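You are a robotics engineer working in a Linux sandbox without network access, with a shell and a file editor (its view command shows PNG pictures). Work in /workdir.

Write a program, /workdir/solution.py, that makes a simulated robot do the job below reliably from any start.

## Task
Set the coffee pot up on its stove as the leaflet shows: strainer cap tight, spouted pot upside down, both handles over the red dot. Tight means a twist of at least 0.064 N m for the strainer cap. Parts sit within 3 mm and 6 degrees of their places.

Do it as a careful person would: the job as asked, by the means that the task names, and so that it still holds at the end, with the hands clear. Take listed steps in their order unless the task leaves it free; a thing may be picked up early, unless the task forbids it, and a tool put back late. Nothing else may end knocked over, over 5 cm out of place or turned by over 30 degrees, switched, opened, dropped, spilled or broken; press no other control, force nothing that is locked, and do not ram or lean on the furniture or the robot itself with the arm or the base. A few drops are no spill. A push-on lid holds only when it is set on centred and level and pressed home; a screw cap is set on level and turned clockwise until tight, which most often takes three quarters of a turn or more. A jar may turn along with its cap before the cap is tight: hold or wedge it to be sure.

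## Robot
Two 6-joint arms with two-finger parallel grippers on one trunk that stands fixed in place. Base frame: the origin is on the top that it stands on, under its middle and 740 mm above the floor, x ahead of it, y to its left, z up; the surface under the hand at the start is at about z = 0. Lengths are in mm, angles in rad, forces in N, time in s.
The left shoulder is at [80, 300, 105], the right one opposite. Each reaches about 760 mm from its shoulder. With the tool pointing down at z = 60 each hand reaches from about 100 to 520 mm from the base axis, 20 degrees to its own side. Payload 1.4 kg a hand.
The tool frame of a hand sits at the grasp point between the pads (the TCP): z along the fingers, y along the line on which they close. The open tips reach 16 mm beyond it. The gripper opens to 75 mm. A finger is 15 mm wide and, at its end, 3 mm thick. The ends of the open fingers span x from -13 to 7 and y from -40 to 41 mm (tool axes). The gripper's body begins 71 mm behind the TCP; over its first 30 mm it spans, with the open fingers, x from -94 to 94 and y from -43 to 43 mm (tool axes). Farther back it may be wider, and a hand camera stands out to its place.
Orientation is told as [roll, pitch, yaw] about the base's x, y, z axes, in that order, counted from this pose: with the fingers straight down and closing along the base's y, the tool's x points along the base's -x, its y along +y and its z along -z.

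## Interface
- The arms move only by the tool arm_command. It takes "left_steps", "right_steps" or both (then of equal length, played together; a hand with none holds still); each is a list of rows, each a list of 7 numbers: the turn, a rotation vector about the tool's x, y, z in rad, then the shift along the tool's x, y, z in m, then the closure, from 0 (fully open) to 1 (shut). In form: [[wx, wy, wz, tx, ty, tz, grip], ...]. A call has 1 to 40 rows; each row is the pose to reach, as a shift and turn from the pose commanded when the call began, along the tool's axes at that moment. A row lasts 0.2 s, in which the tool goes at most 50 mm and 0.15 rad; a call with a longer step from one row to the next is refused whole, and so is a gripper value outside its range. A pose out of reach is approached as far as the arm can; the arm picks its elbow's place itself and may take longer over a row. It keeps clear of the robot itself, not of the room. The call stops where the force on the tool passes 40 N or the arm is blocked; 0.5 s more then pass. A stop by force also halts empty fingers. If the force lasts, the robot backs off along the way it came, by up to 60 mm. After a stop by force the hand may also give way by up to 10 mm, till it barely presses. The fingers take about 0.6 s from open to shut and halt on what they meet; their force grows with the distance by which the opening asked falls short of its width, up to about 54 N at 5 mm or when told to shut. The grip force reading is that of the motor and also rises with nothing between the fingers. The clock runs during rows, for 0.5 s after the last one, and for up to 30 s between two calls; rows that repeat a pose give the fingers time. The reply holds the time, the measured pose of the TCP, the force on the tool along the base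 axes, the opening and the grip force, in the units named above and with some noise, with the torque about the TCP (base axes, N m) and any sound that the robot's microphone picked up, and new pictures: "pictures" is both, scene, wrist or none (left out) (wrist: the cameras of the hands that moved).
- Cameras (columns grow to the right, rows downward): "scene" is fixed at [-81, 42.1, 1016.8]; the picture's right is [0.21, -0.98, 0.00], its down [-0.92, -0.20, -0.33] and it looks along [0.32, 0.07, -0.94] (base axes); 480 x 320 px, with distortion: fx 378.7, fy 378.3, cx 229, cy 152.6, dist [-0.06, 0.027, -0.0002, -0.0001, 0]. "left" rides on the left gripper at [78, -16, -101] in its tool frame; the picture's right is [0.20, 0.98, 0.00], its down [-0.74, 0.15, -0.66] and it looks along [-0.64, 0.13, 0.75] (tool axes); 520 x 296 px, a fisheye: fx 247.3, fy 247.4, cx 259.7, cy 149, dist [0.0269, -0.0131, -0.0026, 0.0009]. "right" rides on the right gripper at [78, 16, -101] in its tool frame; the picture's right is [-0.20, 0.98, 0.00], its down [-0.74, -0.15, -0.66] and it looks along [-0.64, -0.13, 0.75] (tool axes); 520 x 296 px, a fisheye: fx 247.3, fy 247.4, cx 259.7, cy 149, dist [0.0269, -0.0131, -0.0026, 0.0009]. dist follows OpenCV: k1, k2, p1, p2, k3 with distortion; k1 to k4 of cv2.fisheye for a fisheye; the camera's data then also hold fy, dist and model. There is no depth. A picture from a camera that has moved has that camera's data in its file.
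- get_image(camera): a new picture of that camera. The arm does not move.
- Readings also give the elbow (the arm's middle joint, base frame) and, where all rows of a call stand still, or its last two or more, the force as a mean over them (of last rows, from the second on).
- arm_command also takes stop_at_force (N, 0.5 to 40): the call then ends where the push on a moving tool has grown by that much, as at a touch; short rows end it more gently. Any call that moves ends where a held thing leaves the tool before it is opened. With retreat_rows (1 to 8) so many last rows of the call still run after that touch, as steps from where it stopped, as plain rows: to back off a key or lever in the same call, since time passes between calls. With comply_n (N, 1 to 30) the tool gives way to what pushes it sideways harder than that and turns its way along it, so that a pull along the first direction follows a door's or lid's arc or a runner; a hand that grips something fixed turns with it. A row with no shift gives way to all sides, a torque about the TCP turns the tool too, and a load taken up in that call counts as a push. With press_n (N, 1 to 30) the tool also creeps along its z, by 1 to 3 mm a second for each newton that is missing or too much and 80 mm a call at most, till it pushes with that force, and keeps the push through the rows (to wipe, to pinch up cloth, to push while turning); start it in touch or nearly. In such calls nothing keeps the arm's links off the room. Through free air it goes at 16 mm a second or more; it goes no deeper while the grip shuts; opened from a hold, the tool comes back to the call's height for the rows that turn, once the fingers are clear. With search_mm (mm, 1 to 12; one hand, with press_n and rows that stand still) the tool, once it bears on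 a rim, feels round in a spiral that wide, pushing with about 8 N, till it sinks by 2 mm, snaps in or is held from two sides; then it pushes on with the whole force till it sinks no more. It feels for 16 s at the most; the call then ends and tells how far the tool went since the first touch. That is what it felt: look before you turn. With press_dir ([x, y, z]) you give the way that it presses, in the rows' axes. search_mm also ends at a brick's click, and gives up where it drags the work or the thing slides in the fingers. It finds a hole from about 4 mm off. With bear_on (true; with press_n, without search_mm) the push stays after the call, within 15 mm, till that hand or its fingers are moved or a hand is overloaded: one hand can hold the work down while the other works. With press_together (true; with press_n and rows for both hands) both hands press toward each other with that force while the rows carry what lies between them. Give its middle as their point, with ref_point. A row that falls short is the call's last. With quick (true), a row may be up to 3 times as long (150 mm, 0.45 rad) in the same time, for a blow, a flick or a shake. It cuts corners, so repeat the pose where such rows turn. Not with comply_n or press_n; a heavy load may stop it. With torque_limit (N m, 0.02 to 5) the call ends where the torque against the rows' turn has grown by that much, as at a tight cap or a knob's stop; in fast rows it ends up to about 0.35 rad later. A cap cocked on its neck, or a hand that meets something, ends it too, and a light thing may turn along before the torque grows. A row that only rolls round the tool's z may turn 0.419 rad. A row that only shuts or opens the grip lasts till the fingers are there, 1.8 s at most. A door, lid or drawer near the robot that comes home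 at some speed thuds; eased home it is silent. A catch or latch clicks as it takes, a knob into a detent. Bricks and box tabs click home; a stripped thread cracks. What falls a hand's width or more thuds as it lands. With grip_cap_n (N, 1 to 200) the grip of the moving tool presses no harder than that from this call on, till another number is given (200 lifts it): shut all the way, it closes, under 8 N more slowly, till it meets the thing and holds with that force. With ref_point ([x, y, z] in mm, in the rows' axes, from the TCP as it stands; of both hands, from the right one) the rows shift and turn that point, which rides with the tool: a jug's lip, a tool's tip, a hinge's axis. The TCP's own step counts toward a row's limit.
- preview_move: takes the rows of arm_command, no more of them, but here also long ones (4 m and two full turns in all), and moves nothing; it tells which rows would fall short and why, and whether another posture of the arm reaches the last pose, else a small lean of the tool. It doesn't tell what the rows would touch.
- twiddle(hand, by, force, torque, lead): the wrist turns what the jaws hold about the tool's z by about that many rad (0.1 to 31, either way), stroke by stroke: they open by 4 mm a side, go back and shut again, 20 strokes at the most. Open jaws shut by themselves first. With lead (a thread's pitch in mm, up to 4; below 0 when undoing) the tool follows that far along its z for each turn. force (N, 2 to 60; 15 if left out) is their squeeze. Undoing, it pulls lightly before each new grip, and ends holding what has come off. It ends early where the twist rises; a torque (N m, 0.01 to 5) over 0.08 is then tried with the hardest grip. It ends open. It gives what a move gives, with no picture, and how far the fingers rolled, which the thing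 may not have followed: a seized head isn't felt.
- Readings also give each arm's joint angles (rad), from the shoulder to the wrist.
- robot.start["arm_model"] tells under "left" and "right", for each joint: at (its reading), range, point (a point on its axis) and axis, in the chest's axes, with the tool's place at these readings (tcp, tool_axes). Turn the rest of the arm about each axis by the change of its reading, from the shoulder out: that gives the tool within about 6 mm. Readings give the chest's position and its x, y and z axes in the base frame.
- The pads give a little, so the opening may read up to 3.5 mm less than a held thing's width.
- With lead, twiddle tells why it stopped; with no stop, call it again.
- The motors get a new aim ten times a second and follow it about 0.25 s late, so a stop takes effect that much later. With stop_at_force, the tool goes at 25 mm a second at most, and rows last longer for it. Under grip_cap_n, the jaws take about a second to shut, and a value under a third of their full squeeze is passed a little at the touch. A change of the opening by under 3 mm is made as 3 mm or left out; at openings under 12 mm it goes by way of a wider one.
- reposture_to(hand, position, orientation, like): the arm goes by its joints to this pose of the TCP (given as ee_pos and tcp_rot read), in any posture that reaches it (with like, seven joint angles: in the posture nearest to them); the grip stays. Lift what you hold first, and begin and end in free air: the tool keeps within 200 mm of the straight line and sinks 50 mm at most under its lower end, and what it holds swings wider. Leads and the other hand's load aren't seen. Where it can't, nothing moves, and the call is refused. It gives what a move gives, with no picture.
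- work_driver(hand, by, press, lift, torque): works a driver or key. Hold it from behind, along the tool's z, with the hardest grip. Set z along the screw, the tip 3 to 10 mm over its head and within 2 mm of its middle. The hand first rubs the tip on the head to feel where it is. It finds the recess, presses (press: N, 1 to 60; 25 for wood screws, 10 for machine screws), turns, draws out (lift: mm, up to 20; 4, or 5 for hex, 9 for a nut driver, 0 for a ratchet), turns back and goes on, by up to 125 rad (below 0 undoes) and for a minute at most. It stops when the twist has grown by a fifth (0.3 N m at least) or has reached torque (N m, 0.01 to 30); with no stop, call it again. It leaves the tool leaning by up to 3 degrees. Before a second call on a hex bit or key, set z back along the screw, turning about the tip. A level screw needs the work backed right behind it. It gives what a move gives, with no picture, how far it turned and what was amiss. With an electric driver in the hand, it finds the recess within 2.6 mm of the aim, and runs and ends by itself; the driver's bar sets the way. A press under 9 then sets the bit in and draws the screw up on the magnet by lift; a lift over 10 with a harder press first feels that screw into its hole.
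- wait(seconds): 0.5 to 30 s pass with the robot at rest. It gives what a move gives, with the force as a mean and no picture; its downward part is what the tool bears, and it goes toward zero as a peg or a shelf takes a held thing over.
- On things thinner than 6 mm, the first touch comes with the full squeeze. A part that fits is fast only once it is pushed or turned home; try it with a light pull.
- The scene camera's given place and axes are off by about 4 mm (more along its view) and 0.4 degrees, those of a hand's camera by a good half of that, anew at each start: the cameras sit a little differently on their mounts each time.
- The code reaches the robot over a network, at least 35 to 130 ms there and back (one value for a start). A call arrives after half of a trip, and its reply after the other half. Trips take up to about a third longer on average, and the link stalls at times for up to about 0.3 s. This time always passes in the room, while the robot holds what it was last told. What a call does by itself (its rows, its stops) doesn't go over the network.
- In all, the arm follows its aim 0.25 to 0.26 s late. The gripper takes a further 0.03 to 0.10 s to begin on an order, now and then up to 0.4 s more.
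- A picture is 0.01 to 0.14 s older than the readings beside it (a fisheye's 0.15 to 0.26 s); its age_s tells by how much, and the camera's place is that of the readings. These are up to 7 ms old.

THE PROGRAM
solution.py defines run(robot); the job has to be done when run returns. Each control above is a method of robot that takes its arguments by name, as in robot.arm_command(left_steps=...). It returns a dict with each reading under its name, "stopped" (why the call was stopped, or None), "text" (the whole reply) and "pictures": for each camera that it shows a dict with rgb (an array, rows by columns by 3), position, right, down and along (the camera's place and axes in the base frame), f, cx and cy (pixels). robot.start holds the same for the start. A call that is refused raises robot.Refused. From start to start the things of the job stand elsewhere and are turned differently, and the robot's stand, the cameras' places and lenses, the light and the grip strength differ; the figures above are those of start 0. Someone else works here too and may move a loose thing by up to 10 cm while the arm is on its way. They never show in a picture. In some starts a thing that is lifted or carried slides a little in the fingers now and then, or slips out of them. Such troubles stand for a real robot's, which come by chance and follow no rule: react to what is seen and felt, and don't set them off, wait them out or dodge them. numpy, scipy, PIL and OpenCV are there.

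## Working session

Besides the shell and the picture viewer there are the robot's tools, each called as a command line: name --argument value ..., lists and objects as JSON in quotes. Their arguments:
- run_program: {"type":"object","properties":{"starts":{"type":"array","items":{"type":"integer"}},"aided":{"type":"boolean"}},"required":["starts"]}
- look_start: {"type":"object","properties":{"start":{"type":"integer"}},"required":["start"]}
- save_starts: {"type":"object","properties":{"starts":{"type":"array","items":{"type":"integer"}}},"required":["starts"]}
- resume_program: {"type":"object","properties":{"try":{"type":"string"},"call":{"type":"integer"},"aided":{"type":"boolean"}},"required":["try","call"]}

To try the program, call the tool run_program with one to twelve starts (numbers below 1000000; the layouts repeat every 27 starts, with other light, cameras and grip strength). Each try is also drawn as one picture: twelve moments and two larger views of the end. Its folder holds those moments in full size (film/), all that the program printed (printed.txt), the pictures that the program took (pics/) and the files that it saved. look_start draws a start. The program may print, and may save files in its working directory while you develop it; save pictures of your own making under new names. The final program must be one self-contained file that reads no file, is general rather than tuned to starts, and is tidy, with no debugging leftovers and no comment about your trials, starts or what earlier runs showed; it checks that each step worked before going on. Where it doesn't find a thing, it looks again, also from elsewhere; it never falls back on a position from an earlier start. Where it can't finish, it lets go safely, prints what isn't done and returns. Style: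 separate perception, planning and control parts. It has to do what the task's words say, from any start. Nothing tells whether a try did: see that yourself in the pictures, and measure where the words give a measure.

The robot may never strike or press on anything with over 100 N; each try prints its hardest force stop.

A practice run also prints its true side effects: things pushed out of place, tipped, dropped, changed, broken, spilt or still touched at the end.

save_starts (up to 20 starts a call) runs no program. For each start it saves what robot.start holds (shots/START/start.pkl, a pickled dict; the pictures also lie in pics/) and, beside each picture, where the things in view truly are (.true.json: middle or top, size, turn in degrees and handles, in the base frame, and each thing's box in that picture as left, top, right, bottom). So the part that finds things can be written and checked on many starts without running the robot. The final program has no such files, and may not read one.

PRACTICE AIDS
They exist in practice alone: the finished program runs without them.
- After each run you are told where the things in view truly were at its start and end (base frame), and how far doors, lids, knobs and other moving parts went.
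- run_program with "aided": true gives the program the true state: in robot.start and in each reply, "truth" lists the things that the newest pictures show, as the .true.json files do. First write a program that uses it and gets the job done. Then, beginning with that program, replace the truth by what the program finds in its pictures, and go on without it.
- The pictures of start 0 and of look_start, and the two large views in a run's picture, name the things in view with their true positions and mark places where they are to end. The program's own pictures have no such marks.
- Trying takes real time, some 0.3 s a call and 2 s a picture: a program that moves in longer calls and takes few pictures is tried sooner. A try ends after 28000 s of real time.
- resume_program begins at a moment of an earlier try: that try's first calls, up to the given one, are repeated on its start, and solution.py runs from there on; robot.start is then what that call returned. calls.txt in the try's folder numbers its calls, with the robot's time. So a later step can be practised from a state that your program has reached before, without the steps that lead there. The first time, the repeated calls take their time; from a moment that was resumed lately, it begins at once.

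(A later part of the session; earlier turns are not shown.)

```bash
cd /workdir && cat src/8_job.py
```

```text
# ======================================================================================
# The job: finding everything
# ======================================================================================

class Survey:
    """Finds the things and sees each from close by, which also shows the arms' errors."""

    def __init__(self, crew):
        self.crew, self.eyes, self.world = crew, crew.eyes, crew.world
        self.search, self.strictness = Search(self.eyes), 1.0
        self.mottle = {}
        self.calibrated = set()

    def scan(self, picture, area, doubt):
        self.search.note(picture, self.eyes.scan(picture, area, doubt, self.strictness))

    def scan_scene(self, pictures=None):
        pictures = pictures or self.crew.robot.get_image(camera="scene")["pictures"]
        picture = self.eyes.prepare("scene", pictures["scene"])
        if self.eyes.leaflet is None:
            self.eyes.find_leaflet(picture)
        self.scan(picture, TABLE_AREA, 8)

    def scan_spot(self, spot):
        """Searches round a spot of the table with the camera of a hand."""
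        for hand in hands_near(spot):
            if self.crew.face(hand, spot, 25, distances=(190, 250, 140)):
                self.crew.look(hand)
                self.scan(self.crew.last_picture, (*(spot[:2] - 220), *(spot[:2] + 220)), 15)
                return

    def searches(self):
        """Searches from one place after another, and pauses after each."""
        for swing in (0.5, 1.2):
            for hand in HANDS:
                self.crew.park(hand, swing)
            self.scan_scene()
            yield
            self.scan_scene()
            yield
        for _ in range(12):
            self.scan_spot(self.search.next_spot())
            yield

    def calibrate(self, hand):
        """Looks at the stove from several sides."""
        if hand not in self.calibrated and "stove" in self.eyes.confirmed:
            self.calibrated.add(hand)
            for turn in (0, 1.2, -1.2):
                self.crew.view(hand, "stove", turn, 35)

    def sightings(self, name):
        """Looks at a thing from one side after another. Yields the hand whenever it is seen."""
        for hand in hands_near(self.world.pose_of(name)[:3, 3]):
            self.calibrate(hand)
            for turn in (-0.4, 0.8, -1.2):
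                if self.crew.view(hand, name, turn, 35 if name == "stove" else 25):
                    yield hand

    def confirm(self, name):
        """Sees a find twice in the same pose, or gives it up."""
        places, mottles = [], []
        for _ in self.sightings(name):
            place = self.world.pose_of(name)
            if name in CANS and self.world.is_loose(name) and is_upright(place):
                mottle = self.eyes.unevenness(self.crew.last_picture, name)
                if mottle is None:
                    continue
                mottles.append(mottle)
                self.mottle[name] = np.mean(mottles[-2:])
            if any(is_alike(earlier, place, 20, 0.4) for earlier in places):
                self.eyes.confirmed.add(name)
                self.eyes.fallen -= {name} if is_upright(place) else set()
                return
            places.append(place)
        self.eyes.forget(name)

    def make_out_handle(self, name, doubt=np.inf):
        """Looks at a can until its handle is seen, and its turn from the stove's is known within a doubt."""
        for hand in self.sightings(name):
            if (self.eyes.finds_handle(hand, self.crew.last_picture, name)
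                    and self.world.doubt(name, "stove")[5, 5] < doubt ** 2):
                return
        raise Missing(name)

    def tell_cans_apart(self):
        are_standing = all(self.world.is_loose(name) and name not in self.eyes.fallen for name in CANS)
        if are_standing and self.mottle["pot"] > self.mottle["boiler"]:
            places = [self.world.pose_of(name) for name in CANS]
            for name, place in zip(CANS, places[::-1]):
                self.world.put(name, None, place, on_table(3, 0.25))
            self.mottle = dict(zip(CANS, sorted(self.mottle.values(), reverse=True)))

    def confirm_finds(self):
        """Sees to the stove first, by which the hands' cameras are set right."""
        finds = [name for name in self.world.things() if name not in self.eyes.confirmed]
        for name in sorted(finds, key=lambda name: (name != "stove", hands_near(self.world.pose_of(name)[:3, 3]))):
            if name in self.world.things():
                self.confirm(name)

    def complete(self):
        """Goes on until every thing is confirmed. After a search in vain, it accepts fainter signs."""
        searches = self.searches()
        while len(self.eyes.confirmed) < len(THINGS):
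            if next(searches, True):
                self.strictness, self.eyes.mistakes = max(self.strictness - 0.15, 0.55), []
                missing = ", ".join(name for name in THINGS if name not in self.eyes.confirmed)
                raise Trouble(f"could not find the {missing}")
            self.confirm_finds()
        self.search, self.strictness, self.eyes.mistakes = Search(self.eyes), 1.0, []
        self.tell_cans_apart()
        for hand in HANDS:
            self.calibrate(hand)


# ======================================================================================
# The job: handling the parts
# ======================================================================================

# How a part may move as it is gripped, and afterwards, along and about the tool's axes.
AT_THE_GRIP = np.array([0.4, 1.3, 0.3, 0.008, 0.005, 0.02])
IN_THE_FINGERS = np.array([0.15, 0.05, 0.15, 0.001, 0.004, 0.002])
RETRY_OFFSETS = [(0, 0), (0, 0), (1.3, 0), (-1.3, 0), (0, 1.3), (0, -1.3)]

# The boiler's handle nearly outweighs it: let go with the handle up, it would rock over the posts.
HANDLE_DIP = radians(2)


def descent(entry):
    """The heights of a part on its way down: close together where it may catch, the last under its seat."""
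    last = -1.5
    heights = [height for height in (entry - 5, entry - 11) if height > last + 3]
    return heights + list(np.linspace(entry - 11, last, int(max(entry - 11, 0) / 13) + 2)[1:])


class Handling:
    """Picks parts up, and sets them on the stove or on the table."""

    def __init__(self, crew, stack):
        self.crew, self.eyes, self.world, self.stack = crew, crew.eyes, crew.world, stack
        self.held_width = 0.0

    def is_holding(self, hand):
        return self.world.held_by(hand) is not None and self.crew.arms[hand].opening > self.held_width - 5

    def check_hold(self, hand):
        if not self.is_holding(hand):
            raise Trouble(f"the {self.world.held_by(hand)} is no longer in the fingers")

    def expect(self, hand, name):
        if not self.crew.sees(hand, name):
            raise Missing(name)

    def bring(self, name, setbacks):
        """Takes a part to its seat, or to a spot from which it can be taken there."""
        seat = self.stack.seat_of(name)
        transfer, is_direct = plan_transfer(TransferPlanner, self.eyes, name, setbacks, seat)
        turn = pose(rotation=rot_z(yaw_of(inverse(seat) @ transfer.goal)) @ rot_y(HANDLE_DIP * (name == "boiler")))
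        is_seated, is_near = self.stack.is_seated(name), norm(self.stack.miss_of(name)[:3, 3]) < 10
        self.take(name, transfer)
        if is_direct and is_near:
            self.seat(name, transfer.hand, turn, 2.5 if is_seated else min(PARTS[name].entry, 11) + 3)
            return
        self.lift(name, transfer.hand)
        checkpoint(self, name + " held", transfer=transfer, turn=turn)
        if is_direct:
            self.put_on(name, transfer.hand, turn)
        else:
            self.put_down(name, transfer.hand, transfer.goal)

    def stand_aside(self, name, setbacks):
        """Stands a part on a free spot of the table or, if it has fallen, turns it toward that."""
        transfer, _ = plan_transfer(AsidePlanner, self.eyes, name, setbacks)
        self.take(name, transfer)
        self.lift(name, transfer.hand)
        checkpoint(self, name + " held", transfer=transfer)
        self.put_down(name, transfer.hand, transfer.goal)

    # --- picking up

    def take(self, name, transfer):
        self.crew.park(other_hand(transfer.hand))
        if transfer.opening < FULL_OPENING:
            self.crew.arms[transfer.hand].set_opening(transfer.opening)
        self.reach_for(name, transfer.hand, transfer.hold)
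        self.grip(name, transfer.hand, transfer.width)

    def watch(self, hand, name):
        """Looks for a part that the hand is close to. Tells whether it is there.

        Too little shows of a fallen part from so close by, so only the grip can tell that it is gone.
        """
        if name in self.eyes.fallen:
            self.crew.look(hand)
            return True
        expected = self.world.pose_of(name)
        is_seen = self.crew.sees(hand, name)
        if not is_alike(expected, self.world.pose_of(name), 15, 0.35):
            self.eyes.confirmed.discard(name)
            raise Trouble(f"the {name} has been moved")
        return is_seen

    def reach_for(self, name, hand, hold):
        """Brings the open fingers round a part, looking on the way."""
        arm = self.crew.arms[hand]

        def grasp():
            return level(self.world.pose_of(name)) @ hold

        def check():
            if not self.watch(hand, name):
                raise Missing(name)

        top = max(solid.outline()[:, 2].max() for rider in self.world.with_riders(name)
                  for solid in self.eyes.solids_of(rider))
        just_above = top - carry(grasp(), OPEN_FINGERS[:, :3])[:, 2].min() + 15
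        self.crew.travel(hand, backed_off(grasp(), TransferPlanner.HOVER), look=True)
        check()
        arm.go(backed_off(grasp(), just_above), CARRYING, look=True)
        check()
        arm.go(grasp(), look=True)
        check()
        self.home_in(hand, grasp, name)

    def home_in(self, hand, target, name):
        arm = self.crew.arms[hand]
        for tolerance in (1.3, 1.5, 1.8, 2.2):
            if norm(arm.tool[:3, 3] - target()[:3, 3]) > tolerance:
                arm.go(target(), look=True)
                self.watch(hand, name)

    def grip(self, name, hand, width):
        arm, self.held_width = self.crew.arms[hand], width
        self.world.hand_over(name, hand)
        arm.set_opening(width + 6, 2)
        arm.set_opening(width - 10, 4, pictures="wrist")
        self.world.loosen(name, AT_THE_GRIP)
        if abs(arm.opening - width) > 4.5:
            raise Trouble(f"the fingers did not close on the {name}")
        self.crew.look(hand, name)

    def lift(self, name, hand):
        """Lifts a part clear. One that slides in the fingers is put down again, for a better hold."""
        arm, place, gripped = self.crew.arms[hand], self.world.pose_of(name), self.world.value[name]
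        is_on_stove = norm(self.stack.miss_of(name)[:2, 3]) < 30
        height = PARTS[name].entry + 10 - self.stack.miss_of(name)[2, 3] if is_on_stove else TransferPlanner.LIFT
        arm.go(raised(arm.tool, height), look=True)
        self.check_hold(hand)
        self.world.loosen(name, 2 * IN_THE_FINGERS)
        is_seen = name in self.crew.look(hand, name)
        has_slid = not is_seen or norm((self.world.value[name] - gripped)[:3, 3]) > GRIP_DEPTH[name] / 2
        if has_slid and name not in self.eyes.fallen:
            if not is_on_stove:
                self.put_down(name, hand, level(place))
            raise Trouble(f"the {name} has slid in the fingers")

    # --- putting on the stove

    def tool_for(self, name, turn, height):
        """The pose of the tool that holds a part over its seat."""
        return raised(self.stack.seat_of(name), height) @ turn @ inverse(self.world.value[name])

    def look_at_work(self, name, hand):
        """Looks at a held part and its seat, which may have moved unless it is the basket. Returns what was seen."""
        self.check_hold(hand)
        return self.crew.look(hand, name, *{PARTS[name].base} - {"basket"})

    def watch_work(self, name, hand):
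        """The same for a part that is close over its seat."""
        self.look_at_work(name, hand)
        if norm(self.stack.miss_of(name)[:2, 3]) > 20:
            raise Trouble(f"the {name} is no longer over its seat")

    def hover(self, name, hand, turn):
        """Brings a part over its seat, so high that it stays clear even if it has slid, and looks."""
        space, entry = self.crew.space(hand), PARTS[name].entry
        tools = [self.tool_for(name, turn, entry + room) for room in np.linspace(min(GRIP_DEPTH[name] + 6, 30), 14, 5)]
        self.crew.travel(hand, next((tool for tool in tools if space.clearance(tool) > 3), tools[-1]), look=True)
        self.world.loosen(name, 2 * IN_THE_FINGERS)
        seen = self.look_at_work(name, hand)
        if name not in seen:
            raise Trouble(f"the {name} cannot be made out in the fingers")
        if not seen & set(self.world.with_riders("stove")):
            raise Missing("stove")

    def put_on(self, name, hand, turn):
        self.hover(name, hand, turn)
        if norm(self.stack.miss_of(name)[:2, 3]) > 15:
            self.hover(name, hand, turn)
        self.crew.arms[hand].go(self.tool_for(name, turn, PARTS[name].entry + 8), look=True)
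        self.watch_work(name, hand)
        self.seat(name, hand, turn, PARTS[name].entry + 3)

    def seat(self, name, hand, turn, height):
        """Centres a held part at a height, lowers it, and lets go; tries again where it catches."""
        for count, offset in enumerate(RETRY_OFFSETS, 1):
            aim = turn @ pose((*offset, 0))
            self.align(name, hand, aim, height)
            above = self.crew.arms[hand].tool
            # A cap that has caught the thread would take the basket with it, so it is never carried off.
            if self.lower(name, hand, aim, height) or (name == "cap" and count == len(RETRY_OFFSETS)):
                self.leave_on_stove(name, hand)
                return
            self.back_out(name, hand, above)
        raise Trouble(f"the {name} does not go onto its seat")

    def align(self, name, hand, aim, height):
        """Holds a part at a height over its seat, and corrects until it is centred."""
        for attempt in range(7):
            self.crew.arms[hand].go(self.tool_for(name, aim, height), is_free=height > PARTS[name].entry, look=True)
            self.watch_work(name, hand)
            miss = inverse(aim) @ self.stack.miss_of(name)
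            if norm(miss[:2, 3]) < 0.6 + 0.15 * attempt and abs(yaw_of(miss)) < 0.015 and miss[2, 3] < height + 2.5:
                return

    def lower(self, name, hand, aim, start):
        """Lowers a part onto its seat in steps. Tells whether it got there."""
        for height in descent(min(start, PARTS[name].entry)):
            self.crew.arms[hand].go(self.tool_for(name, aim, height), is_free=False, look=True)
            self.world.loosen(name, IN_THE_FINGERS)
            self.stack.nudge()
            self.watch_work(name, hand)
            miss = self.stack.miss_of(name)
            if miss[2, 3] > max(height, 0) + 4 or (height > 0 and self.stack.is_boiler_upset()):
                return False
        handle_dip = -miss[2, 0]
        return miss[2, 3] < PARTS[name].guided and (name != "boiler" or handle_dip > HANDLE_DIP / 4)

    def back_out(self, name, hand, above):
        """Goes up again by the way it came, and checks that the boiler still stands."""
        self.crew.arms[hand].go(above, is_free=False, look=True)
        self.stack.nudge(4)
        self.watch_work(name, hand)
        self.stack.settle()
        if self.stack.is_boiler_upset():
            raise Trouble("the boiler has been pushed off its seat")

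    def leave_on_stove(self, name, hand):
        self.world.hand_over(name, PARTS[name].base)
        self.stack.nudge()
        self.let_go(name, hand)
        self.world.loosen(name, spread_of(1.0, 3, 0.04, 0.02))
        self.stack.settle(name)
        self.expect(hand, name)

    # --- putting down

    def put_down(self, name, hand, place):
        arm = self.crew.arms[hand]
        self.crew.travel(hand, raised(place, TransferPlanner.LIFT) @ inverse(self.world.value[name]), look=True)
        self.check_hold(hand)
        self.world.loosen(name, 2 * IN_THE_FINGERS)
        self.crew.look(hand, name)
        for height in (16, 7, -2):
            target = raised(place, height) @ inverse(self.world.value[name])
            arm.go(target, is_free=False)
            if arm.tool[2, 3] > target[2, 3] + 5:
                break
        self.drop_from_mind(name, 3)
        self.let_go(name, hand)
        if name in self.eyes.fallen or not is_upright(place):
            self.eyes.lose(name)
        else:
            self.expect(hand, name)

    def drop_from_mind(self, name, doubt):
        """Takes a part to rest on the table, under where it was last."""
        place = self.world.pose_of(name)
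        rest = resting(name, level(place)[:3, :3])
        self.world.put(name, None, pose(middle_of(name, place) * (1, 1, 0)) @ rest, on_table(doubt, 0.03 * doubt))

    def let_go(self, name, hand):
        """Opens the fingers and rises clear of the part. From a part that had fallen, they draw back first."""
        arm = self.crew.arms[hand]
        arm.set_opening(self.held_width + 6, 4)
        arm.set_opening(min(3 * self.held_width, FULL_OPENING), 2)
        if name in self.eyes.fallen:
            arm.go(backed_off(arm.tool, 45))
        self.rise(hand)

    def rise(self, hand):
        """Goes straight up, as far as the arm can, until the fingers are over all that is near them."""
        arm, space = self.crew.arms[hand], self.crew.space(hand)
        tops = [solid.outline()[:, 2].max() for name in self.world.things() if name not in self.world.with_riders(hand)
                for solid in self.eyes.solids_of(name) if norm(solid.frame[:2, 3] - arm.tool[:2, 3]) < 70]
        heights = np.linspace(max(max(tops, default=0) + 12 - space.lowest_point(arm.tool), 5), 0, 8)
        height = next((height for height in heights if space.joints(raised(arm.tool, height)) is not None), 0)
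        arm.go(raised(arm.tool, height), look=True)


# ======================================================================================
# The job: screwing the cap down
# ======================================================================================

THREAD_ANGLE = 2 * pi * THREAD_LENGTH / THREAD_PITCH
LONG_STEP, SHORT_STEP, LAST_BIT = 0.3, 0.08, 0.22
TIGHT = 0.1


class Screwing:
    """Turns the cap in strokes. Pressing down keeps basket and boiler from turning along.

    Long strokes with a light press run the cap down the thread. Under the full press the fingers
    creep down the cap toward the basket, so it is drawn tight in a short stroke from a fresh grip,
    until the twist stands TIGHT (N m) above what the free thread and the joints' friction gave.
    """

    def __init__(self, handling):
        self.handling, self.crew, self.world, self.stack = handling, handling.crew, handling.world, handling.stack
        self.turned = 0.0
        self.free_twists = [0.06]

    def hold(self, stroke, angle):
        """The pose of the tool round the cap, at an angle from the stroke's start."""
        return pose(self.world.pose_of("cap")[:3, 3] + (0, 0, 0.7)) @ hold_on("cap", stroke.start - angle, stroke.lean)

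    def tighten(self, setbacks):
        stroke = plan_stroke(self.crew.eyes, self.crew.nearest_hand("cap"), setbacks)
        hand, arm = stroke.hand, self.crew.arms[stroke.hand]
        self.turned = THREAD_ANGLE * self.stack.cap_sunk / THREAD_LENGTH
        self.crew.park(other_hand(hand))
        self.crew.travel(hand, raised(self.hold(stroke, 0), 25), look=True)
        self.look(hand)
        arm.go(self.hold(stroke, 0), look=True)
        for _ in range(int(1.5 * THREAD_ANGLE / stroke.span) + 7):
            self.look(hand)
            self.grip(stroke)
            angle = self.run_down(stroke) if self.turned < THREAD_ANGLE - LAST_BIT - 0.1 else self.draw_tight(stroke)
            self.release(stroke)
            if self.stack.is_cap_tight:
                break
            arm.follow([self.hold(stroke, back) for back in np.linspace(angle, 0, 16)], CARRYING, look=True)
        self.handling.rise(hand)
        self.world.loosen("cap", spread_of(0, 2, 0, 0))
        self.look(hand)
        if not self.stack.is_cap_tight:
            raise Trouble("the cap does not come tight")

    def look(self, hand):
        """Checks the count of the turns against how far the cap is seen to have sunk."""
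        self.handling.expect(hand, "cap")
        gap = self.stack.miss_of("cap")[2, 3]
        if abs(gap) > 1.4:
            self.stack.is_cap_tight = self.stack.is_cap_tight and gap < 0
            self.stack.cap_sunk = np.clip(self.stack.cap_sunk - gap, 0, THREAD_LENGTH)
            self.turned = THREAD_ANGLE * self.stack.cap_sunk / THREAD_LENGTH

    def grip(self, stroke):
        arm, width = self.crew.arms[stroke.hand], PARTS["cap"].width
        self.handling.home_in(stroke.hand, partial(self.hold, stroke, 0), "cap")
        arm.set_opening(width + 6, 2)
        arm.set_opening(width - 10, 4)
        if abs(arm.opening - width) > 4.5:
            raise Trouble("the fingers did not close on the cap")

    def release(self, stroke):
        self.crew.arms[stroke.hand].relax()
        self.crew.arms[stroke.hand].set_opening(FULL_OPENING, 4)
        self.world.loosen("cap", spread_of(0.1, 0.6, 0.002, 0))
        self.world.loosen("boiler", spread_of(0.8, 0.1, 0.004, 0.05))

    def run_down(self, stroke):
        """One stroke along the free thread. Returns its angle."""
        span = min(stroke.span, THREAD_ANGLE - LAST_BIT - self.turned)
        steps = self.turn(stroke, np.linspace(0, span, int(span / LONG_STEP) + 2), LIGHT_PRESS)
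        self.free_twists += [twist for angle, twist in steps if angle < SHORTEST_STROKE]
        return span

    def draw_tight(self, stroke):
        """One short stroke past the thread's end, at which the twist has to be high. Returns its angle."""
        angles, twists = zip(*self.turn(stroke, np.arange(0, SHORTEST_STROKE, SHORT_STEP), FULL_PRESS))
        # Half a turn beyond the thread's end, the basket can only have turned along with a tight cap.
        self.stack.is_cap_tight = (np.mean(twists[-3:]) > np.median(self.free_twists) + TIGHT
                                   or self.turned > THREAD_ANGLE + pi)
        return angles[-1]

    def turn(self, stroke, angles, push):
        """Turns the gripped cap from angle to angle. Yields each with the twist there."""
        arm, axis = self.crew.arms[stroke.hand], pose(self.world.pose_of("cap")[:3, 3])
        gripped = inverse(axis) @ arm.tool
        for start, end in zip(angles, angles[1:]):
            twist = arm.press_along([axis @ upright(z=-THREAD_PITCH * angle / (2 * pi), yaw=-angle) @ gripped
                                     for angle in np.linspace(start, end, 2 + int((end - start) / 0.07))], push)
            self.count(end - start)
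            yield end, twist

    def count(self, angle):
        self.turned += angle
        sunk = THREAD_LENGTH * min(self.turned / THREAD_ANGLE, 1)
        self.world.value["cap"][2, 3] -= sunk - self.stack.cap_sunk
        self.stack.cap_sunk = sunk


# ======================================================================================
# The job: its steps
# ======================================================================================

ATTEMPTS = 8

Step = namedtuple("Step", "words is_done do")


class Job:
    def __init__(self, robot):
        self.crew = Crew(robot)
        self.world, self.eyes, self.stack = self.crew.world, self.crew.eyes, Stack(self.crew.world)
        self.survey, self.handling = Survey(self.crew), Handling(self.crew, self.stack)
        self.screwing = Screwing(self.handling)
        self.setbacks = 0
        self.straight = set()

    def place(self, name):
        """Brings a part until it is in place; the handles have to be the truer the fewer tries it took."""
        if name in CANS and self.world.is_loose(name):
            self.survey.make_out_handle(name)
        for degrees in (3, 3, 4, 4.5):
            if self.stack.is_in_place(name, degrees):
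                return
            self.straight.discard(name)
            self.handling.bring(name, self.setbacks)
        if not self.stack.is_in_place(name, 5):
            raise Trouble(f"the {name} does not sit in its place")

    def is_cap_on(self):
        return self.stack.is_on("cap") and (self.stack.cap_sunk > 1 or self.stack.is_seated("cap"))

    def place_cap(self):
        self.stack.cap_sunk, self.stack.is_cap_tight = 0.0, False
        self.place("cap")

    def tighten_cap(self):
        self.straight.clear()
        self.screwing.tighten(self.setbacks)

    def straighten(self, name):
        """Sees afresh where a can's handle points, and sets the can on anew if it is off."""
        self.world.loosen(name, spread_of(0, 0, 0, 0.04))
        self.survey.make_out_handle(name, radians(0.6))
        if self.stack.is_in_place(name, min(3 + self.setbacks / 2, 5)):
            self.straight.add(name)
        else:
            self.handling.bring(name, self.setbacks)

    def finish(self):
        """Straightens the pot. If the boiler has gone astray under it, the pot comes off again."""
        self.straighten("pot")
        is_astray = self.stack.off_axis() > 2.9 or self.stack.off_dot("boiler") > radians(5.3)
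        if "pot" in self.straight and is_astray and self.setbacks < 3:
            self.handling.stand_aside("pot", self.setbacks)
            self.straight.clear()

    def toppled(self):
        return [name for name in PARTS if self.world.is_loose(name) and not is_upright(self.world.pose_of(name))]

    def right_toppled(self):
        name = self.toppled()[0]
        self.eyes.fallen.add(name)
        self.handling.stand_aside(name, self.setbacks // 2)

    def steps(self):
        def placing(words, name):
            return Step(words, partial(self.stack.is_seated, name), partial(self.place, name))

        return [Step("every part upright", lambda: not self.toppled(), self.right_toppled),
                placing("the burner in its ring", "burner"),
                placing("the boiler on the posts", "boiler"),
                placing("the basket in the boiler", "basket"),
                Step("the cap on the basket", self.is_cap_on, self.place_cap),
                Step("the cap tight", lambda: self.stack.is_cap_tight, self.tighten_cap),
                Step("the boiler's handle over the dot", lambda: "boiler" in self.straight, partial(self.straighten, "boiler")),
                placing("the pot on top", "pot"),
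                Step("the pot's handle over the dot", lambda: "pot" in self.straight, self.finish)]

    def open_steps(self):
        return [step for step in self.steps() if not step.is_done()]

    def free_hands(self):
        """Puts down what a hand holds, and brings both hands up from the things."""
        for hand, arm in self.crew.arms.items():
            name = self.world.held_by(hand)
            if name and self.handling.is_holding(hand):
                self.handling.rise(hand)
                self.handling.put_down(name, hand, spot_for_held(self.eyes, hand))
            elif name:
                self.handling.drop_from_mind(name, 40)
                self.eyes.lose(name)
            if arm.closure > 0:
                arm.relax()
                arm.set_opening(FULL_OPENING, 4)
            if self.crew.space(hand).clearance(arm.tool) < ROUTE_MARGIN + 3:
                self.handling.rise(hand)

    def work(self):
        """Does the first step that is open, again and again. After a setback it first frees the
        hands and finds what is lost."""
        attempts = Counter()
        while self.open_steps() and max(attempts.values(), default=0) < ATTEMPTS:
            words = "looking"
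            try:
                self.free_hands()
                self.survey.complete()
                for step in self.open_steps()[:1]:
                    words, self.setbacks = step.words, attempts[step.words]
                    checkpoint(self, words)
                    attempts[words] += 1
                    step.do()
                self.stack.settle()
            except (Trouble, np.linalg.LinAlgError) as trouble:
                print("Setback:", trouble)
                attempts["looking"] += words == "looking"
                if isinstance(trouble, Missing) and self.world.parent.get(trouble.name) not in HANDS:
                    self.eyes.lose(trouble.name)

    def run(self):
        self.survey.scan_scene(self.crew.robot.start["pictures"])
        self.work()
        if self.open_steps():
            print("Not done:", "; ".join(step.words for step in self.open_steps()))
        try:
            self.free_hands()
            for hand in HANDS:
                self.crew.park(hand)
        except Trouble as trouble:
            print("The hands may not be clear:", trouble)


def run(robot):
    Job(robot).run()
```

```bash
cd /workdir && cat src/6_planning.py
```

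```text
# ======================================================================================
# Planning
# ======================================================================================

JOINT_MARGIN = 0.04
ROUTE_MARGIN = 12.0
SLIDING_ROOM = 10.0
LEANS = (-0.6, -0.45, -0.3, -0.15, 0.0, 0.12, 0.25, 0.38, 0.52, 0.68, 0.85)
MOST_LEAN = 1.1
TURNS = np.arange(36) * 2 * pi / 36

# hold: the tool's pose in the part's frame. goal: where the part goes.
# width: of the part where it is held. opening: of the fingers on the way in.
Transfer = namedtuple("Transfer", "merit hand hold goal width opening")


def stance(position, yaw, lean, bank=0.0):
    """A pose of the tool. With lean, the camera's side is lower and the fingers point ahead."""
    return pose(position, rot_z(yaw) @ rot_y(-lean) @ rot_x(bank) @ DOWN)


def points_down(tool):
    return -tool[2, 2] > cos(MOST_LEAN)


def to_polar(hand, tool):
    """Swing, radius, height, yaw from the radius, lean and bank, round the arm's foot."""
    x, y, z = tool[:3, 3] - FOOT[hand]
    axes, swing = tool[:3, :3] @ DOWN, atan2(y, x)
    return np.array([swing, hypot(x, y), z, wrap(atan2(axes[1, 0], axes[0, 0]) - swing),
                     asin(axes[2, 0]), atan2(axes[2, 1], axes[2, 2])])


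def from_polar(hand, polar):
    swing, radius, z, yaw, lean, bank = polar
    return stance(FOOT[hand] + (radius * cos(swing), radius * sin(swing), z), swing + yaw, lean, bank)


def backed_off(tool, distance):
    return tool @ pose((0, 0, -distance))


def straight_line(start, end, step=6.0):
    """Poses from one to another, without the first."""
    twist = to_twist(inverse(start) @ end)
    count = int(max(norm(twist[:3]), 150 * norm(twist[3:])) / step) + 1
    return [start @ from_twist(twist * k / count) for k in range(1, count + 1)]


def hold_on(name, turn, lean):
    """The tool's pose in the frame of a part that it holds."""
    part = PARTS[name]
    height = part.tip_height + part.depth * cos(lean) + 5.5 * abs(sin(lean))
    return stance((0, 0, height), turn, lean) @ pose((-1, 0, part.depth - 15.5))


class Space:
    """What one arm, with what it holds, has to keep clear of."""

    def __init__(self, eyes, hand, opening=None, without=()):
        world = self.world = eyes.world
        self.hand, self.barred = hand, eyes.barred[hand]
        self.fingers = finger_balls(eyes.opening[hand] if opening is None else opening)
        held = [name for name in world.with_riders(hand)[1:] if name not in without]
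        self.load = np.vstack([np.zeros((0, 3))] + [solid.placed(world.relative(name, hand)[0]).outline()
                                                    for name in held for solid in THINGS[name].solids])
        self.load = np.vstack([self.load, self.load - SLIDING_ROOM * world.pose_of(hand)[2, :3]])
        things = eyes.obstacles((*held, *without))
        self.solids = SolidSet(things + eyes.fixtures)
        self.berths = np.array([0] * len(things) + [5 if solid in ARM_STANDS else 12 for solid in eyes.fixtures])[:, None]
        self.other_arm = None

    def mind_other_arm(self, eyes):
        self.other_arm = eyes.balls_of(other_hand(self.hand))
        return self

    def joints(self, tool, margin=JOINT_MARGIN):
        q = self.world.joints_at(self.hand, tool)
        return q if is_in_range(q, margin) else None

    def clearance(self, tool, over_table=True):
        """The least gap at a pose of the tool, in mm; far below zero if the arm cannot get there."""
        q = self.joints(tool)
        if q is None:
            return -1000.0
        balls = arm_balls(self.hand, q, self.fingers, tool)
        balls = np.vstack([balls, np.column_stack([carry(tool, self.load), np.zeros(len(self.load))])])
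        moving, hand = balls[2:], balls[13:]
        gaps = [(self.solids.distances(moving[:, :3]) - self.berths - moving[:, 3]).min(), body_gap(self.hand, q),
                *(100 * norm(q - barred) - 25 for barred in self.barred)]
        if len(self.load):
            gaps.append(ball_gap(balls[:7], balls[-len(self.load):]) - 10)
        if over_table:
            gaps.append((hand[:, 2] - hand[:, 3]).min())
        if self.other_arm is not None:
            gaps.append(ball_gap(moving, self.other_arm) - 20)
        return min(gaps)

    def lowest_point(self, tool):
        return carry(tool, np.vstack([self.load, self.fingers[:, :3]]))[:, 2].min()

    def route(self, start, end, margin=ROUTE_MARGIN):
        """Poses of the tool that lead from one pose to another, keeping a held part about level."""
        if self.joints(end, 0.01) is None:
            raise NoWay(f"a pose is out of the {self.hand} arm's reach")
        return Router(self, start, end, margin).route()

    def has_route(self, start, end):
        try:
            return bool(self.route(start, end, ROUTE_MARGIN / 2))
        except NoWay:
            return False


class Router:
    """Finds a way between two poses of the tool, in polar terms round the arm's foot."""

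    SCALE = np.array([300, 1, 1, 110, 150, 150])

    def __init__(self, space, start, end, margin):
        self.space, self.margin = space, margin
        self.tool_at = partial(from_polar, space.hand)
        self.ends = np.array([to_polar(space.hand, start), to_polar(space.hand, end)])
        self.end_gaps = np.array([max(space.clearance(start), -25), max(space.clearance(end), 0)]) - 1
        self.hang = max(tool[2, 3] - space.lowest_point(tool) for tool in (start, end))

    def is_clear(self, polar):
        """Near the ends it may be as tight as it is there."""
        allowed = (self.end_gaps + norm((self.ends - polar) * self.SCALE) / 8).min()
        return self.space.clearance(self.tool_at(polar)) >= min(allowed, self.margin)

    def between(self, start, end):
        return np.linspace(start, end, int(norm((end - start) * self.SCALE) / 12) + 2)[1:]

    def is_open(self, start, end):
        polars = self.between(start, end)[:-1]
        return all(self.is_clear(polars[k]) for k in sorted(range(len(polars)), key=lambda k: (k + 2) % 4))

    def above(self, polar, floor, tilt):
        """The pose raised until all that hangs from the hand is over a height, tilted, and drawn into reach."""
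        candidates = [polar + (0, shift, max(floor + self.hang - polar[2], 30 * tilt), 0, tilt, 0)
                      for shift in (0, -15, 15, -30, 30, -45, 50, -60, -80, -100, -130)]
        return next(filter(self.is_clear, candidates), None)

    def plain_ways(self):
        """Straight where it is near or high; else over the loose things. Tilted a little, the hand gets higher."""
        start, end = self.ends
        if norm(self.tool_at(start)[:3, 3] - self.tool_at(end)[:3, 3]) < 70 or self.ends[:, 2].min() - self.hang > 80:
            yield [start, end]
        for tilt, floor in itertools.product((0, 0.15, 0.3, 0.45), (82, 110, 150, 60, 200)):
            first, last = self.above(start, floor, tilt), self.above(end, floor, tilt)
            if first is not None and last is not None:
                yield [start, first, last, end]
                for share in (0.3, 0.7):
                    middle = self.above(first + share * (last - first) + (0, 30, 0, 0, 0, 0), floor, 0.15)
                    if middle is not None:
                        yield [start, first, middle, last, end]

    def random_way(self):
        """Grows a tree from each end toward random poses until the two meet."""
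        random = np.random.default_rng(0)
        spread = np.array([0.3, 0, 0, 0.6, 0 if len(self.space.load) else 0.4, 0])
        trees = [[[end]] for end in self.ends]
        for count in range(900):
            goal = self.ends[0] + (self.ends[1] - self.ends[0]) * random.uniform(size=6) + random.normal(size=6) * spread
            goal[1:3] = random.uniform(110, 560), random.uniform(15, 200) + self.hang
            goal[4] += random.uniform(-0.05, 0.45)
            first = self.grow(trees[count % 2], goal, 8)
            second = self.grow(trees[1 - count % 2], first[-1], 100)
            if np.allclose(first[-1], second[-1]):
                return self.shortened((first + second[-2::-1])[::-1 if count % 2 else 1])
        raise NoWay(f"the {self.space.hand} arm finds no clear way")

    def grow(self, tree, goal, steps):
        """Lengthens the branch that ends nearest to a pose toward it, and returns that branch."""
        branch = tree[norm((np.array([branch[-1] for branch in tree]) - goal) * self.SCALE).argmin()]
        for polar in itertools.takewhile(self.is_clear, self.between(branch[-1], goal)[:steps]):
            branch = branch + [polar]
            tree.append(branch)
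        return branch

    def shortened(self, stops):
        kept, k = [stops[0]], 0
        while k < len(stops) - 1:
            k = next(j for j in range(len(stops) - 1, k, -1) if j == k + 1 or self.is_open(stops[k], stops[j]))
            kept.append(stops[k])
        return kept

    def route(self):
        stops = next((way for way in self.plain_ways() if all(map(self.is_open, way, way[1:]))), None)
        stops = stops or self.random_way()
        return [self.tool_at(polar) for start, end in zip(stops, stops[1:]) for polar in self.between(start, end)]


def other_hand(hand):
    return HANDS[hand == HANDS[0]]


def hands_near(point):
    return sorted(HANDS, key=lambda hand: norm(point - FOOT[hand]))


def parking_place(space, swing):
    """A high pose, swung outward by about an angle."""
    poses = [from_polar(space.hand, (-MIRROR[space.hand] * turn, radius, 235, 0, 0.5, 0))
             for turn in swing + np.array([0, 0.4, -0.4, 0.8, -0.8, -1.2]) for radius in (235, 205)]
    return max(poses, key=lambda tool: min(space.clearance(tool), 26))


def best_view(space, point, margin, turn=0.0, distances=(105, 140, 190, 250)):
    """A pose from which the hand's camera sees a point from above, yawed by about an angle from the radius."""
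    swing = to_polar(space.hand, pose(point))[0]
    choices = itertools.product(np.arange(-4, 5) * 0.4, (-0.25, 0.0, 0.2, 0.4, 0.6, 0.75), distances, (0.3, 0))

    def cost(choice):
        yaw, lean, distance, offset = choice
        return abs(yaw - turn) + 2 * abs(lean) + distance / 100 + 2 * (0.3 - offset)

    for yaw, lean, distance, offset in sorted(choices, key=cost):
        tool = stance(point, swing + yaw, lean) @ pose((offset * distance, 0, -distance))
        if tool[2, 3] > 100 and space.joints(tool, 0.1) is not None and space.clearance(tool) > margin:
            return tool
    return None


class Search:
    """Keeps track of where on the table a missing thing may still be."""

    def __init__(self, eyes):
        self.eyes = eyes
        self.is_table = np.zeros(len(TABLE_SPOTS), bool)
        self.chances, self.signs = np.ones(len(TABLE_SPOTS)), np.zeros(len(TABLE_SPOTS))

    def note(self, picture, signs):
        """Takes in where a picture shows bare table, and where it shows faint signs of a missing thing."""
        is_bare = self.eyes.map_table(picture)
        self.is_table |= is_bare
        self.chances[is_bare] *= 0.1
        for score, spot in signs:
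            self.signs = np.maximum(self.signs, score * (norm(TABLE_SPOTS - spot) < 35))

    @staticmethod
    def blurred(values):
        grid = values.reshape(len(set(TABLE_SPOTS[:, 0])), -1).astype(float)
        return cv2.GaussianBlur(grid, (0, 0), 2.5).ravel()

    def next_spot(self):
        """The likeliest spot, which from then on counts as searched."""
        is_free = SolidSet(self.eyes.obstacles(()) + self.eyes.fixtures).distances(TABLE_SPOTS).min(0) > 20
        is_near_table = np.minimum(self.blurred(self.is_table) / 0.1 + 1e-4, 1)
        liking = np.exp(12 * self.signs - norm(TABLE_SPOTS - self.eyes.lost_at) / 250)
        chances = self.chances * is_free * is_near_table * liking
        spot = TABLE_SPOTS[np.argmax(chances * self.blurred(chances))]
        is_searched = norm(TABLE_SPOTS - spot) < 75
        self.chances[is_searched] *= 0.1
        self.signs[is_searched] = 0
        return spot


def free_spots(eyes, name):
    """Places on the table with room for a part, those between the arms first."""
    solids = SolidSet(eyes.obstacles(eyes.world.with_riders(name)) + eyes.fixtures)
    spots = lattice(range(140, 361, 20), range(-380, 381, 20), [10])
    room = solids.distances(spots).min(0)
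    chosen = []
    for k in np.argsort(norm(spots - (240, 0, 10)) - 3 * np.minimum(room, 110)):
        if room[k] > 55 and all(norm(spots[k] - spot) > 70 for spot in chosen) and eyes.is_on_table(spots[k], 25):
            chosen.append(spots[k])
    return [upright(x, y) for x, y, _ in chosen]


def spots_near(eyes, name):
    here = eyes.world.pose_of(name)[:3, 3]
    return sorted(free_spots(eyes, name), key=lambda spot: norm(spot[:3, 3] - here))[:12]


def spot_for_held(eyes, hand):
    """A roomy place near by to which a hand can take what it holds or, failing that, the one under it."""
    world, space = eyes.world, Space(eyes, hand).mind_other_arm(eyes)
    name = world.held_by(hand)
    here, hanging = world.pose_of(name), DOWN @ world.value[name][:3, :3]
    rest = resting(name, np.eye(3) if points_down(world.value[name]) else hanging)
    yaw = yaw_of(here @ inverse(rest))

    def tools(place):
        return [raised(place, height) @ inverse(world.value[name]) for height in (TransferPlanner.LIFT, 0, 60)]

    def room(place):
        return min(space.clearance(tool, over_table=False) for tool in tools(place))

    for spot in spots_near(eyes, name):
        places = (spot @ upright(yaw=yaw + turn) @ rest for turn in sorted(wrap(TURNS), key=abs))
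        place = next((place for place in places if room(place) > 18), None)
        if place is not None and space.has_route(world.pose_of(hand), tools(place)[0]):
            return place
    below = upright(*here[:2, 3], 0, yaw) @ rest
    if room(below) < -2 or not eyes.is_on_table(below[:3, 3], -30):
        raise Trouble(f"there is no room to put the {name} down")
    return below


def level(place):
    """The pose without its tilt, where that is slight."""
    return upright(*place[:3, 3], yaw_of(place)) if is_upright(place) else place


class Stack:
    """Where the parts belong, and whether they are there."""

    # Screwing the cap takes the boiler along a little, so it is set on that much the other way.
    HEAD_START = radians(3.5)
    COVERS = {"burner": "boiler", "boiler": "pot", "basket": "cap", "cap": "pot"}

    def __init__(self, world):
        self.world = world
        self.cap_sunk = 0.0
        self.is_cap_tight = False

    def height_of(self, name):
        return PARTS[name].seat - self.cap_sunk * (name == "cap")

    def height_over_table(self, name):
        return self.height_of(name) + self.height_over_table(PARTS[name].base) if name in PARTS else 0.0

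    def seat_of(self, name):
        """Where a part belongs: on the axis of what carries it, turned as the stove is."""
        yaw = yaw_of(self.world.pose_of("stove")) + self.HEAD_START * (name == "boiler" and not self.cap_sunk)
< truncated lines 328-343 >
... < radians(3.5)

    def off_axis(self):
        """How far the boiler, or a part on it, is from the stove's axis."""
        return max(norm(self.world.relative(name, "stove")[0][:2, 3]) for name in self.world.with_riders("boiler"))

    def off_dot(self, name):
        return abs(yaw_of(self.world.relative(name, "stove")[0]))

    def is_in_place(self, name, degrees):
        """Whether a part is seated, with its handle so near to its aim and the boiler's load near the stove's axis."""
        if not self.is_seated(name) or not THINGS[name].has_yaw:
            return self.is_seated(name)
        return (abs(yaw_of(self.miss_of(name))) < radians(degrees) and self.off_dot(name) < radians(5)
                and (name == "pot" or self.off_axis() < 0.7 * degrees))

    def settle(self, released=None):
        """Takes in that the seated parts, and those that were just let go, rest on their seats."""
        for name in PARTS:
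            if name == released or (name, released) == ("basket", "cap"):
                self.world.rest(name, self.height_of(name), PARTS[name].play)
            elif self.is_seated(name):
                self.world.rest(name, self.height_of(name), 3 * PARTS[name].play)

    def nudge(self, strength=1.0):
        """Takes in that the boiler may have been touched."""
        if self.is_on("boiler"):
            self.world.loosen("boiler", strength * spread_of(0.5, 0.1, 0.008, 0.015))

    def is_boiler_upset(self):
        return self.is_on("boiler") and not self.is_seated("boiler")


class TransferPlanner:
    """Chooses the hand and the hold with which a part goes from its place to another.

    After setbacks it varies its choice, the more so the more there were.
    """

    HOVER, LIFT = 75.0, 25.0

    def __init__(self, eyes, name, setbacks, width, opening):
        self.random, self.setbacks = np.random.default_rng(setbacks), setbacks
        self.whims = {key: self.random.uniform(0, 1.5 * setbacks) for key in (*HANDS, *LEANS, *range(1, 13))}
        self.world, self.name, self.part = eyes.world, name, PARTS[name]
        self.eyes, self.moving, self.width, self.opening = eyes, eyes.world.with_riders(name), width, opening
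        self.wide = {hand: Space(eyes, hand, opening, self.moving) for hand in HANDS}
        self.narrow = {hand: Space(eyes, hand, width + 4, self.moving) for hand in HANDS}
        self.holds = self.own_holds()

    def own_holds(self):
        """The holds that leave the part's handle and spout free, with a merit each."""
        solids = THINGS[self.name].solids
        holds = {}
        for k, lean in itertools.product(range(len(TURNS)), LEANS):
            hold = hold_on(self.name, TURNS[k], lean)
            gap = 20.0
            if THINGS[self.name].has_yaw:
                balls = np.vstack([finger_balls(self.width), palm_balls("left"), palm_balls("right")])
                gap = (SolidSet(solids[1:]).distances(carry(hold, balls[:, :3])) - balls[:, 3]).min()
            if gap > 7:
                off = abs(lean - self.part.lean)
                holds[k, lean] = min(gap, 16) / 2 - 10 * off - 12 * off ** 2
        return holds

    def merit_of(self, space, tools, least, enough):
        """Grows with the room round the hand and to the joints' ends; None if there is too little."""
        joints = [space.joints(tool, 2 * JOINT_MARGIN) for tool in tools]
        if any(q is None for q in joints):
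            return None
        gap = min(space.clearance(tool, over_table=False) for tool in tools)
        palm = carry(tools[0], palm_balls(space.hand)[:, :3])[:, 2] - palm_balls(space.hand)[:, 3]
        slack = min(min((q - JOINT_LOW).min(), (JOINT_HIGH - q).min()) for q in joints)
        if gap < least or palm.min() < 8:
            return None
        return 8 * (min(gap, enough) - least) / (enough - least) + 20 * min(slack, 0.25)

    def in_the_open(self, hand, tool):
        return self.merit_of(self.wide[hand], [tool, backed_off(tool, self.HOVER), raised(tool, self.LIFT)], 4, 20)

    def on_stove(self, hand, tool):
        least, enough = (-1, 2) if self.name == "burner" else (-3, 1)
        return self.merit_of(self.narrow[hand], [raised(tool, 2), raised(tool, self.part.entry + 14)], least, enough)

    def liking(self, hand, k, lean):
        return self.holds.get((k, lean), -50) / 2 + self.whims[hand] + self.whims[lean] + self.whims[1 + k // 3]

    def options(self, place, judge):
        """The merit of each hand and hold with the part at a place."""
        merits = {(hand, k, lean): judge(hand, place @ hold_on(self.name, TURNS[k], lean))
                  for hand in HANDS if norm(place[:2, 3] - FOOT[hand][:2]) < 680 for k, lean in self.holds}
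        return {key: merit + self.liking(*key) for key, merit in merits.items() if merit is not None}

    def best(self, picks, drops, goal):
        """The best transfer that both ends allow. A round part may arrive turned."""
        best = None
        for (hand, k, lean), merit in picks.items():
            for j in [k] if THINGS[self.name].has_yaw else range(len(TURNS)):
                if (hand, j, lean) in drops and (best is None or merit + drops[hand, j, lean] > best.merit):
                    best = Transfer(merit + drops[hand, j, lean], hand, hold_on(self.name, TURNS[k], lean),
                                    goal @ upright(yaw=TURNS[j] - TURNS[k]), self.width, self.opening)
        return best

    def has_room(self, place):
        points = np.vstack([solid.placed(place).outline() for solid in THINGS[self.name].solids])
        return self.wide[HANDS[0]].solids.distances(points).min() > 18

    def plan(self, goal):
        """A transfer to the goal or, if no hand can do that in one go, to a spot on the way.

        On the way there a poor hold matters less. Returns the transfer, or None, and whether it leads to the goal.
        """
        picks = self.options(level(self.world.pose_of(self.name)), self.in_the_open)
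        drops = self.options(goal, self.on_stove)
        direct = self.best(picks, drops, goal)
        if not picks or (direct is not None and direct.merit > 23):
            return direct, True
        best = (direct.merit + 4, direct, True) if direct else (-np.inf, None, False)
        for spot in free_spots(self.eyes, self.name)[:14]:
            at_spot = {(hand, k, lean): self.in_the_open(hand, spot @ hold_on(self.name, TURNS[k], lean))
                       for hand, lean in {key[::2] for key in (*picks, *drops)} for k in range(len(TURNS))}
            for turn in range(0, len(TURNS), 2 if THINGS[self.name].has_yaw else len(TURNS)):
                if not self.has_room(spot @ upright(yaw=TURNS[turn])):
                    continue
                there = {(hand, (k - turn) % len(TURNS), lean): merit + self.liking(hand, (k - turn) % len(TURNS), lean)
                         for (hand, k, lean), merit in at_spot.items() if merit is not None}
                first, second = self.best(picks, there, spot @ upright(yaw=TURNS[turn])), self.best(there, drops, goal)
                merit = min(first.merit + 8, second.merit) if first and second else -np.inf
                if merit > best[0]:
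                    best = (merit, first, False)
            if best[0] > 27:
                break
        return best[1:]


class AsidePlanner(TransferPlanner):
    """Plans a move that stands a part on a free spot, however it rests now.

    Where the hand cannot turn it that far, the part is laid where it can be stood up next time.
    """

    BANK_COST = 12.0

    def tilts(self):
        """Tilts about the fingers' closing line with which the part may be let go: it stands, rocks upright, or lies."""
        is_flat = THINGS[self.name].height < 0.6 * self.width
        return ([0], [0.25], [0.65], [pi / 2], [1.75]) if is_flat else ([0], [0.25], [pi / 2], [1.9, 1.25])

    def own_holds(self):
        """Holds from all sides in which the fingers touch only the part's round wall, with a merit each."""
        thing, holds = THINGS[self.name], []
        whole, closed = SolidSet(thing.solids), finger_balls(self.width)
        juts_out = [norm(solid.outline()[:, :2]).max() > self.width / 2 + 3 for solid in thing.solids]
        on_the_way = np.vstack([finger_balls(self.opening) - (0, 0, back, 0) for back in (0, 10, 22)]
                               + [palm_balls(hand) for hand in HANDS])
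        changes = [(0, 0)] + [(lower, 11 - self.part.depth) for lower in (0, 11, 22, 33)]
        for turn, lean, (lower, deeper) in itertools.product(TURNS, np.arange(-15, 16) * 0.2, changes):
            hold = raised(hold_on(self.name, turn, lean), -lower) @ pose((0, 0, deeper))
            if 8 < carry(hold, (0, 0, 5))[2] < thing.height + 4:
                extras = whole.distances(carry(hold, closed[:, :3]))[juts_out] - closed[:, 3]
                gap = min(extras.min(initial=8), (whole.distances(carry(hold, on_the_way[:, :3])) - on_the_way[:, 3]).min())
                if gap > 2.5:
                    holds.append((hold, gap + (4 * deeper - lower) / 8 + self.random.uniform(0, 2 * self.setbacks)))
        return holds

    def merit_at(self, hand, tool):
        """The merit of a pose of the open hand over the table; 0 if it cannot be taken."""
        bank_cost = self.BANK_COST * abs(tool[2, 1])
        if not points_down(tool) or bank_cost > 7.2 or self.wide[hand].lowest_point(tool) < 4:
            return 0.0
        return max((self.in_the_open(hand, tool) or -9) + 9 - bank_cost - 4 * tool[2, 0] ** 2, 0.0)

    def picks(self, place, holds):
        for (hold, liking), hand in itertools.product(holds, HANDS):
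            merit = self.merit_at(hand, place @ hold)
            if merit:
                yield Transfer(merit + liking + self.whims[hand], hand, hold, None, self.width, self.opening)

    def can_be_stood_up(self, place):
        """Whether a part there can be taken in a hold that leans forward once the part stands."""
        holds = [(hold, 0) for hold, _ in self.holds if points_down(hold) and hold[2, 0] < 0]
        return any(pick.merit > 15 for pick in self.picks(place, holds))

    def tilted(self, hold, tilt):
        return resting(self.name, cv2.Rodrigues(tilt * hold[:3, 1])[0])

    def goals(self, pick, tilt, spots):
        """Places at which a hand can let the part go with a tilt."""
        rest, lying = self.tilted(pick.hold, tilt), self.tilted(pick.hold, np.sign(tilt) * pi / 2)
        for spot, yaw in itertools.product(spots, (0, 0.5, -0.5, 1, -1, 1.5, -1.5, 1.9, -1.9)):
            turned = spot @ upright(yaw=yaw - to_polar(pick.hand, spot @ rest @ pick.hold)[3])
            if (self.merit_at(pick.hand, turned @ rest @ pick.hold) > 12 and self.has_room(turned @ rest)
                    and (abs(tilt) < 1 or self.can_be_stood_up(turned @ lying))):
                yield turned @ rest

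    def plan(self, _=None):
        picks = sorted(self.picks(level(self.world.pose_of(self.name)), self.holds), key=lambda pick: -pick.merit)
        spots = spots_near(self.eyes, self.name)
        for tilts in self.tilts():
            moves = ((pick, sign * tilt) for pick in picks for tilt in tilts for sign in (1, -1)[:1 + (tilt > 0)]
                     if points_down(self.tilted(pick.hold, sign * tilt) @ pick.hold))
            for pick, tilt in itertools.islice(moves, 16):
                for goal in self.goals(pick, tilt, spots):
                    return pick._replace(goal=goal), False
        return None, False


class HandlePlanner(AsidePlanner):
    """Plans to take a lying can by the flat faces of its handle, and to turn it about the handle till it rocks upright."""

    BANK_COST = 0.0

    def tilts(self):
        return [0.56], [0.66]

    def own_holds(self):
        body, holds = SolidSet(THINGS[self.name].solids[:1]), []
        balls = np.vstack([finger_balls(self.opening)] + [palm_balls(hand) for hand in HANDS])
        for side, yaw, lean, out in itertools.product((-1, 1), (0, pi), np.arange(-3, 4) * 0.2, (54, 60, 66, 72)):
            hold = pose((out, 0, HANDLE_HEIGHT[self.name]), rot_x(side * pi / 2)) @ stance((0, 0, 0), yaw, lean)
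            hold = hold @ pose((-1, 0, -7))
            gap = (body.distances(carry(hold, balls[:, :3])) - balls[:, 3]).min()
            if gap > 5:
                holds.append((hold, min(gap, 12) - out / 4 - 5 * abs(lean) + self.random.uniform(0, 2 * self.setbacks)))
        return holds

    def tilted(self, hold, tilt):
        return resting(self.name, rot_x(tilt))


def plan_transfer(planner, eyes, name, setbacks, goal=None):
    """Plans with the fingers wide open or, where there is no room for that, just wide enough."""
    width = PARTS[name].width
    choices = [(planner, width, FULL_OPENING), (planner, width, width + 10)]
    if name in CANS and is_lying(eyes.world.pose_of(name)):
        choices.append((HandlePlanner, HANDLE_THICKNESS, 3 * HANDLE_THICKNESS))
    for kind, width, opening in choices:
        transfer, is_direct = kind(eyes, name, setbacks, width, opening).plan(goal)
        if transfer is not None:
            return transfer, is_direct
    raise Trouble(f"no hand can move the {name} to where it has to go")


# A clockwise stroke round the cap: the hand, its lean, the hold's first yaw, and how far it turns.
Stroke = namedtuple("Stroke", "merit hand lean start span")
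SHORTEST_STROKE = 0.62


def can_press(space, tool):
    """Whether the open hand has room at a pose and over it, and the arm can be told to press there."""
    q = space.joints(tool, 0.12)
    if q is None or min(space.clearance(tool), space.clearance(raised(tool, 25))) < 7:
        return False
    command = q + press_offset(space.hand, q, FULL_PRESS)
    return is_in_range(command, 0.06) and body_gap(space.hand, command) > 12


def plan_stroke(eyes, preferred, setbacks):
    """The longest stroke that a hand can make, with a liking for one hand and for a slight lean."""
    place, random = pose(eyes.world.pose_of("cap")[:3, 3]), np.random.default_rng(setbacks)
    strokes = []
    for hand, lean in itertools.product(HANDS, [lean for lean in LEANS if lean > 0]):
        space = Space(eyes, hand, FULL_OPENING, ["cap"])
        is_free = [can_press(space, place @ hold_on("cap", yaw, lean)) for yaw in TURNS]
        liking = 4 * (hand == preferred) - 15 * abs(lean - 0.25) + random.uniform(0, 3 * setbacks)
        for first in range(len(TURNS)):
            longest = max(17 - 2 * setbacks, 6)
            count = next((n for n in range(longest) if not is_free[first - n]), longest)
            span = (count - 1) * TURNS[1]
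            if span > SHORTEST_STROKE:
                off_middle = abs(space.joints(place @ hold_on("cap", TURNS[first - count // 2], lean))[5])
                strokes.append(Stroke(count - off_middle + liking, hand, lean, TURNS[first], span))
    if not strokes:
        raise Trouble("no hand can turn the cap")
    return max(strokes, key=lambda stroke: stroke.merit)
```

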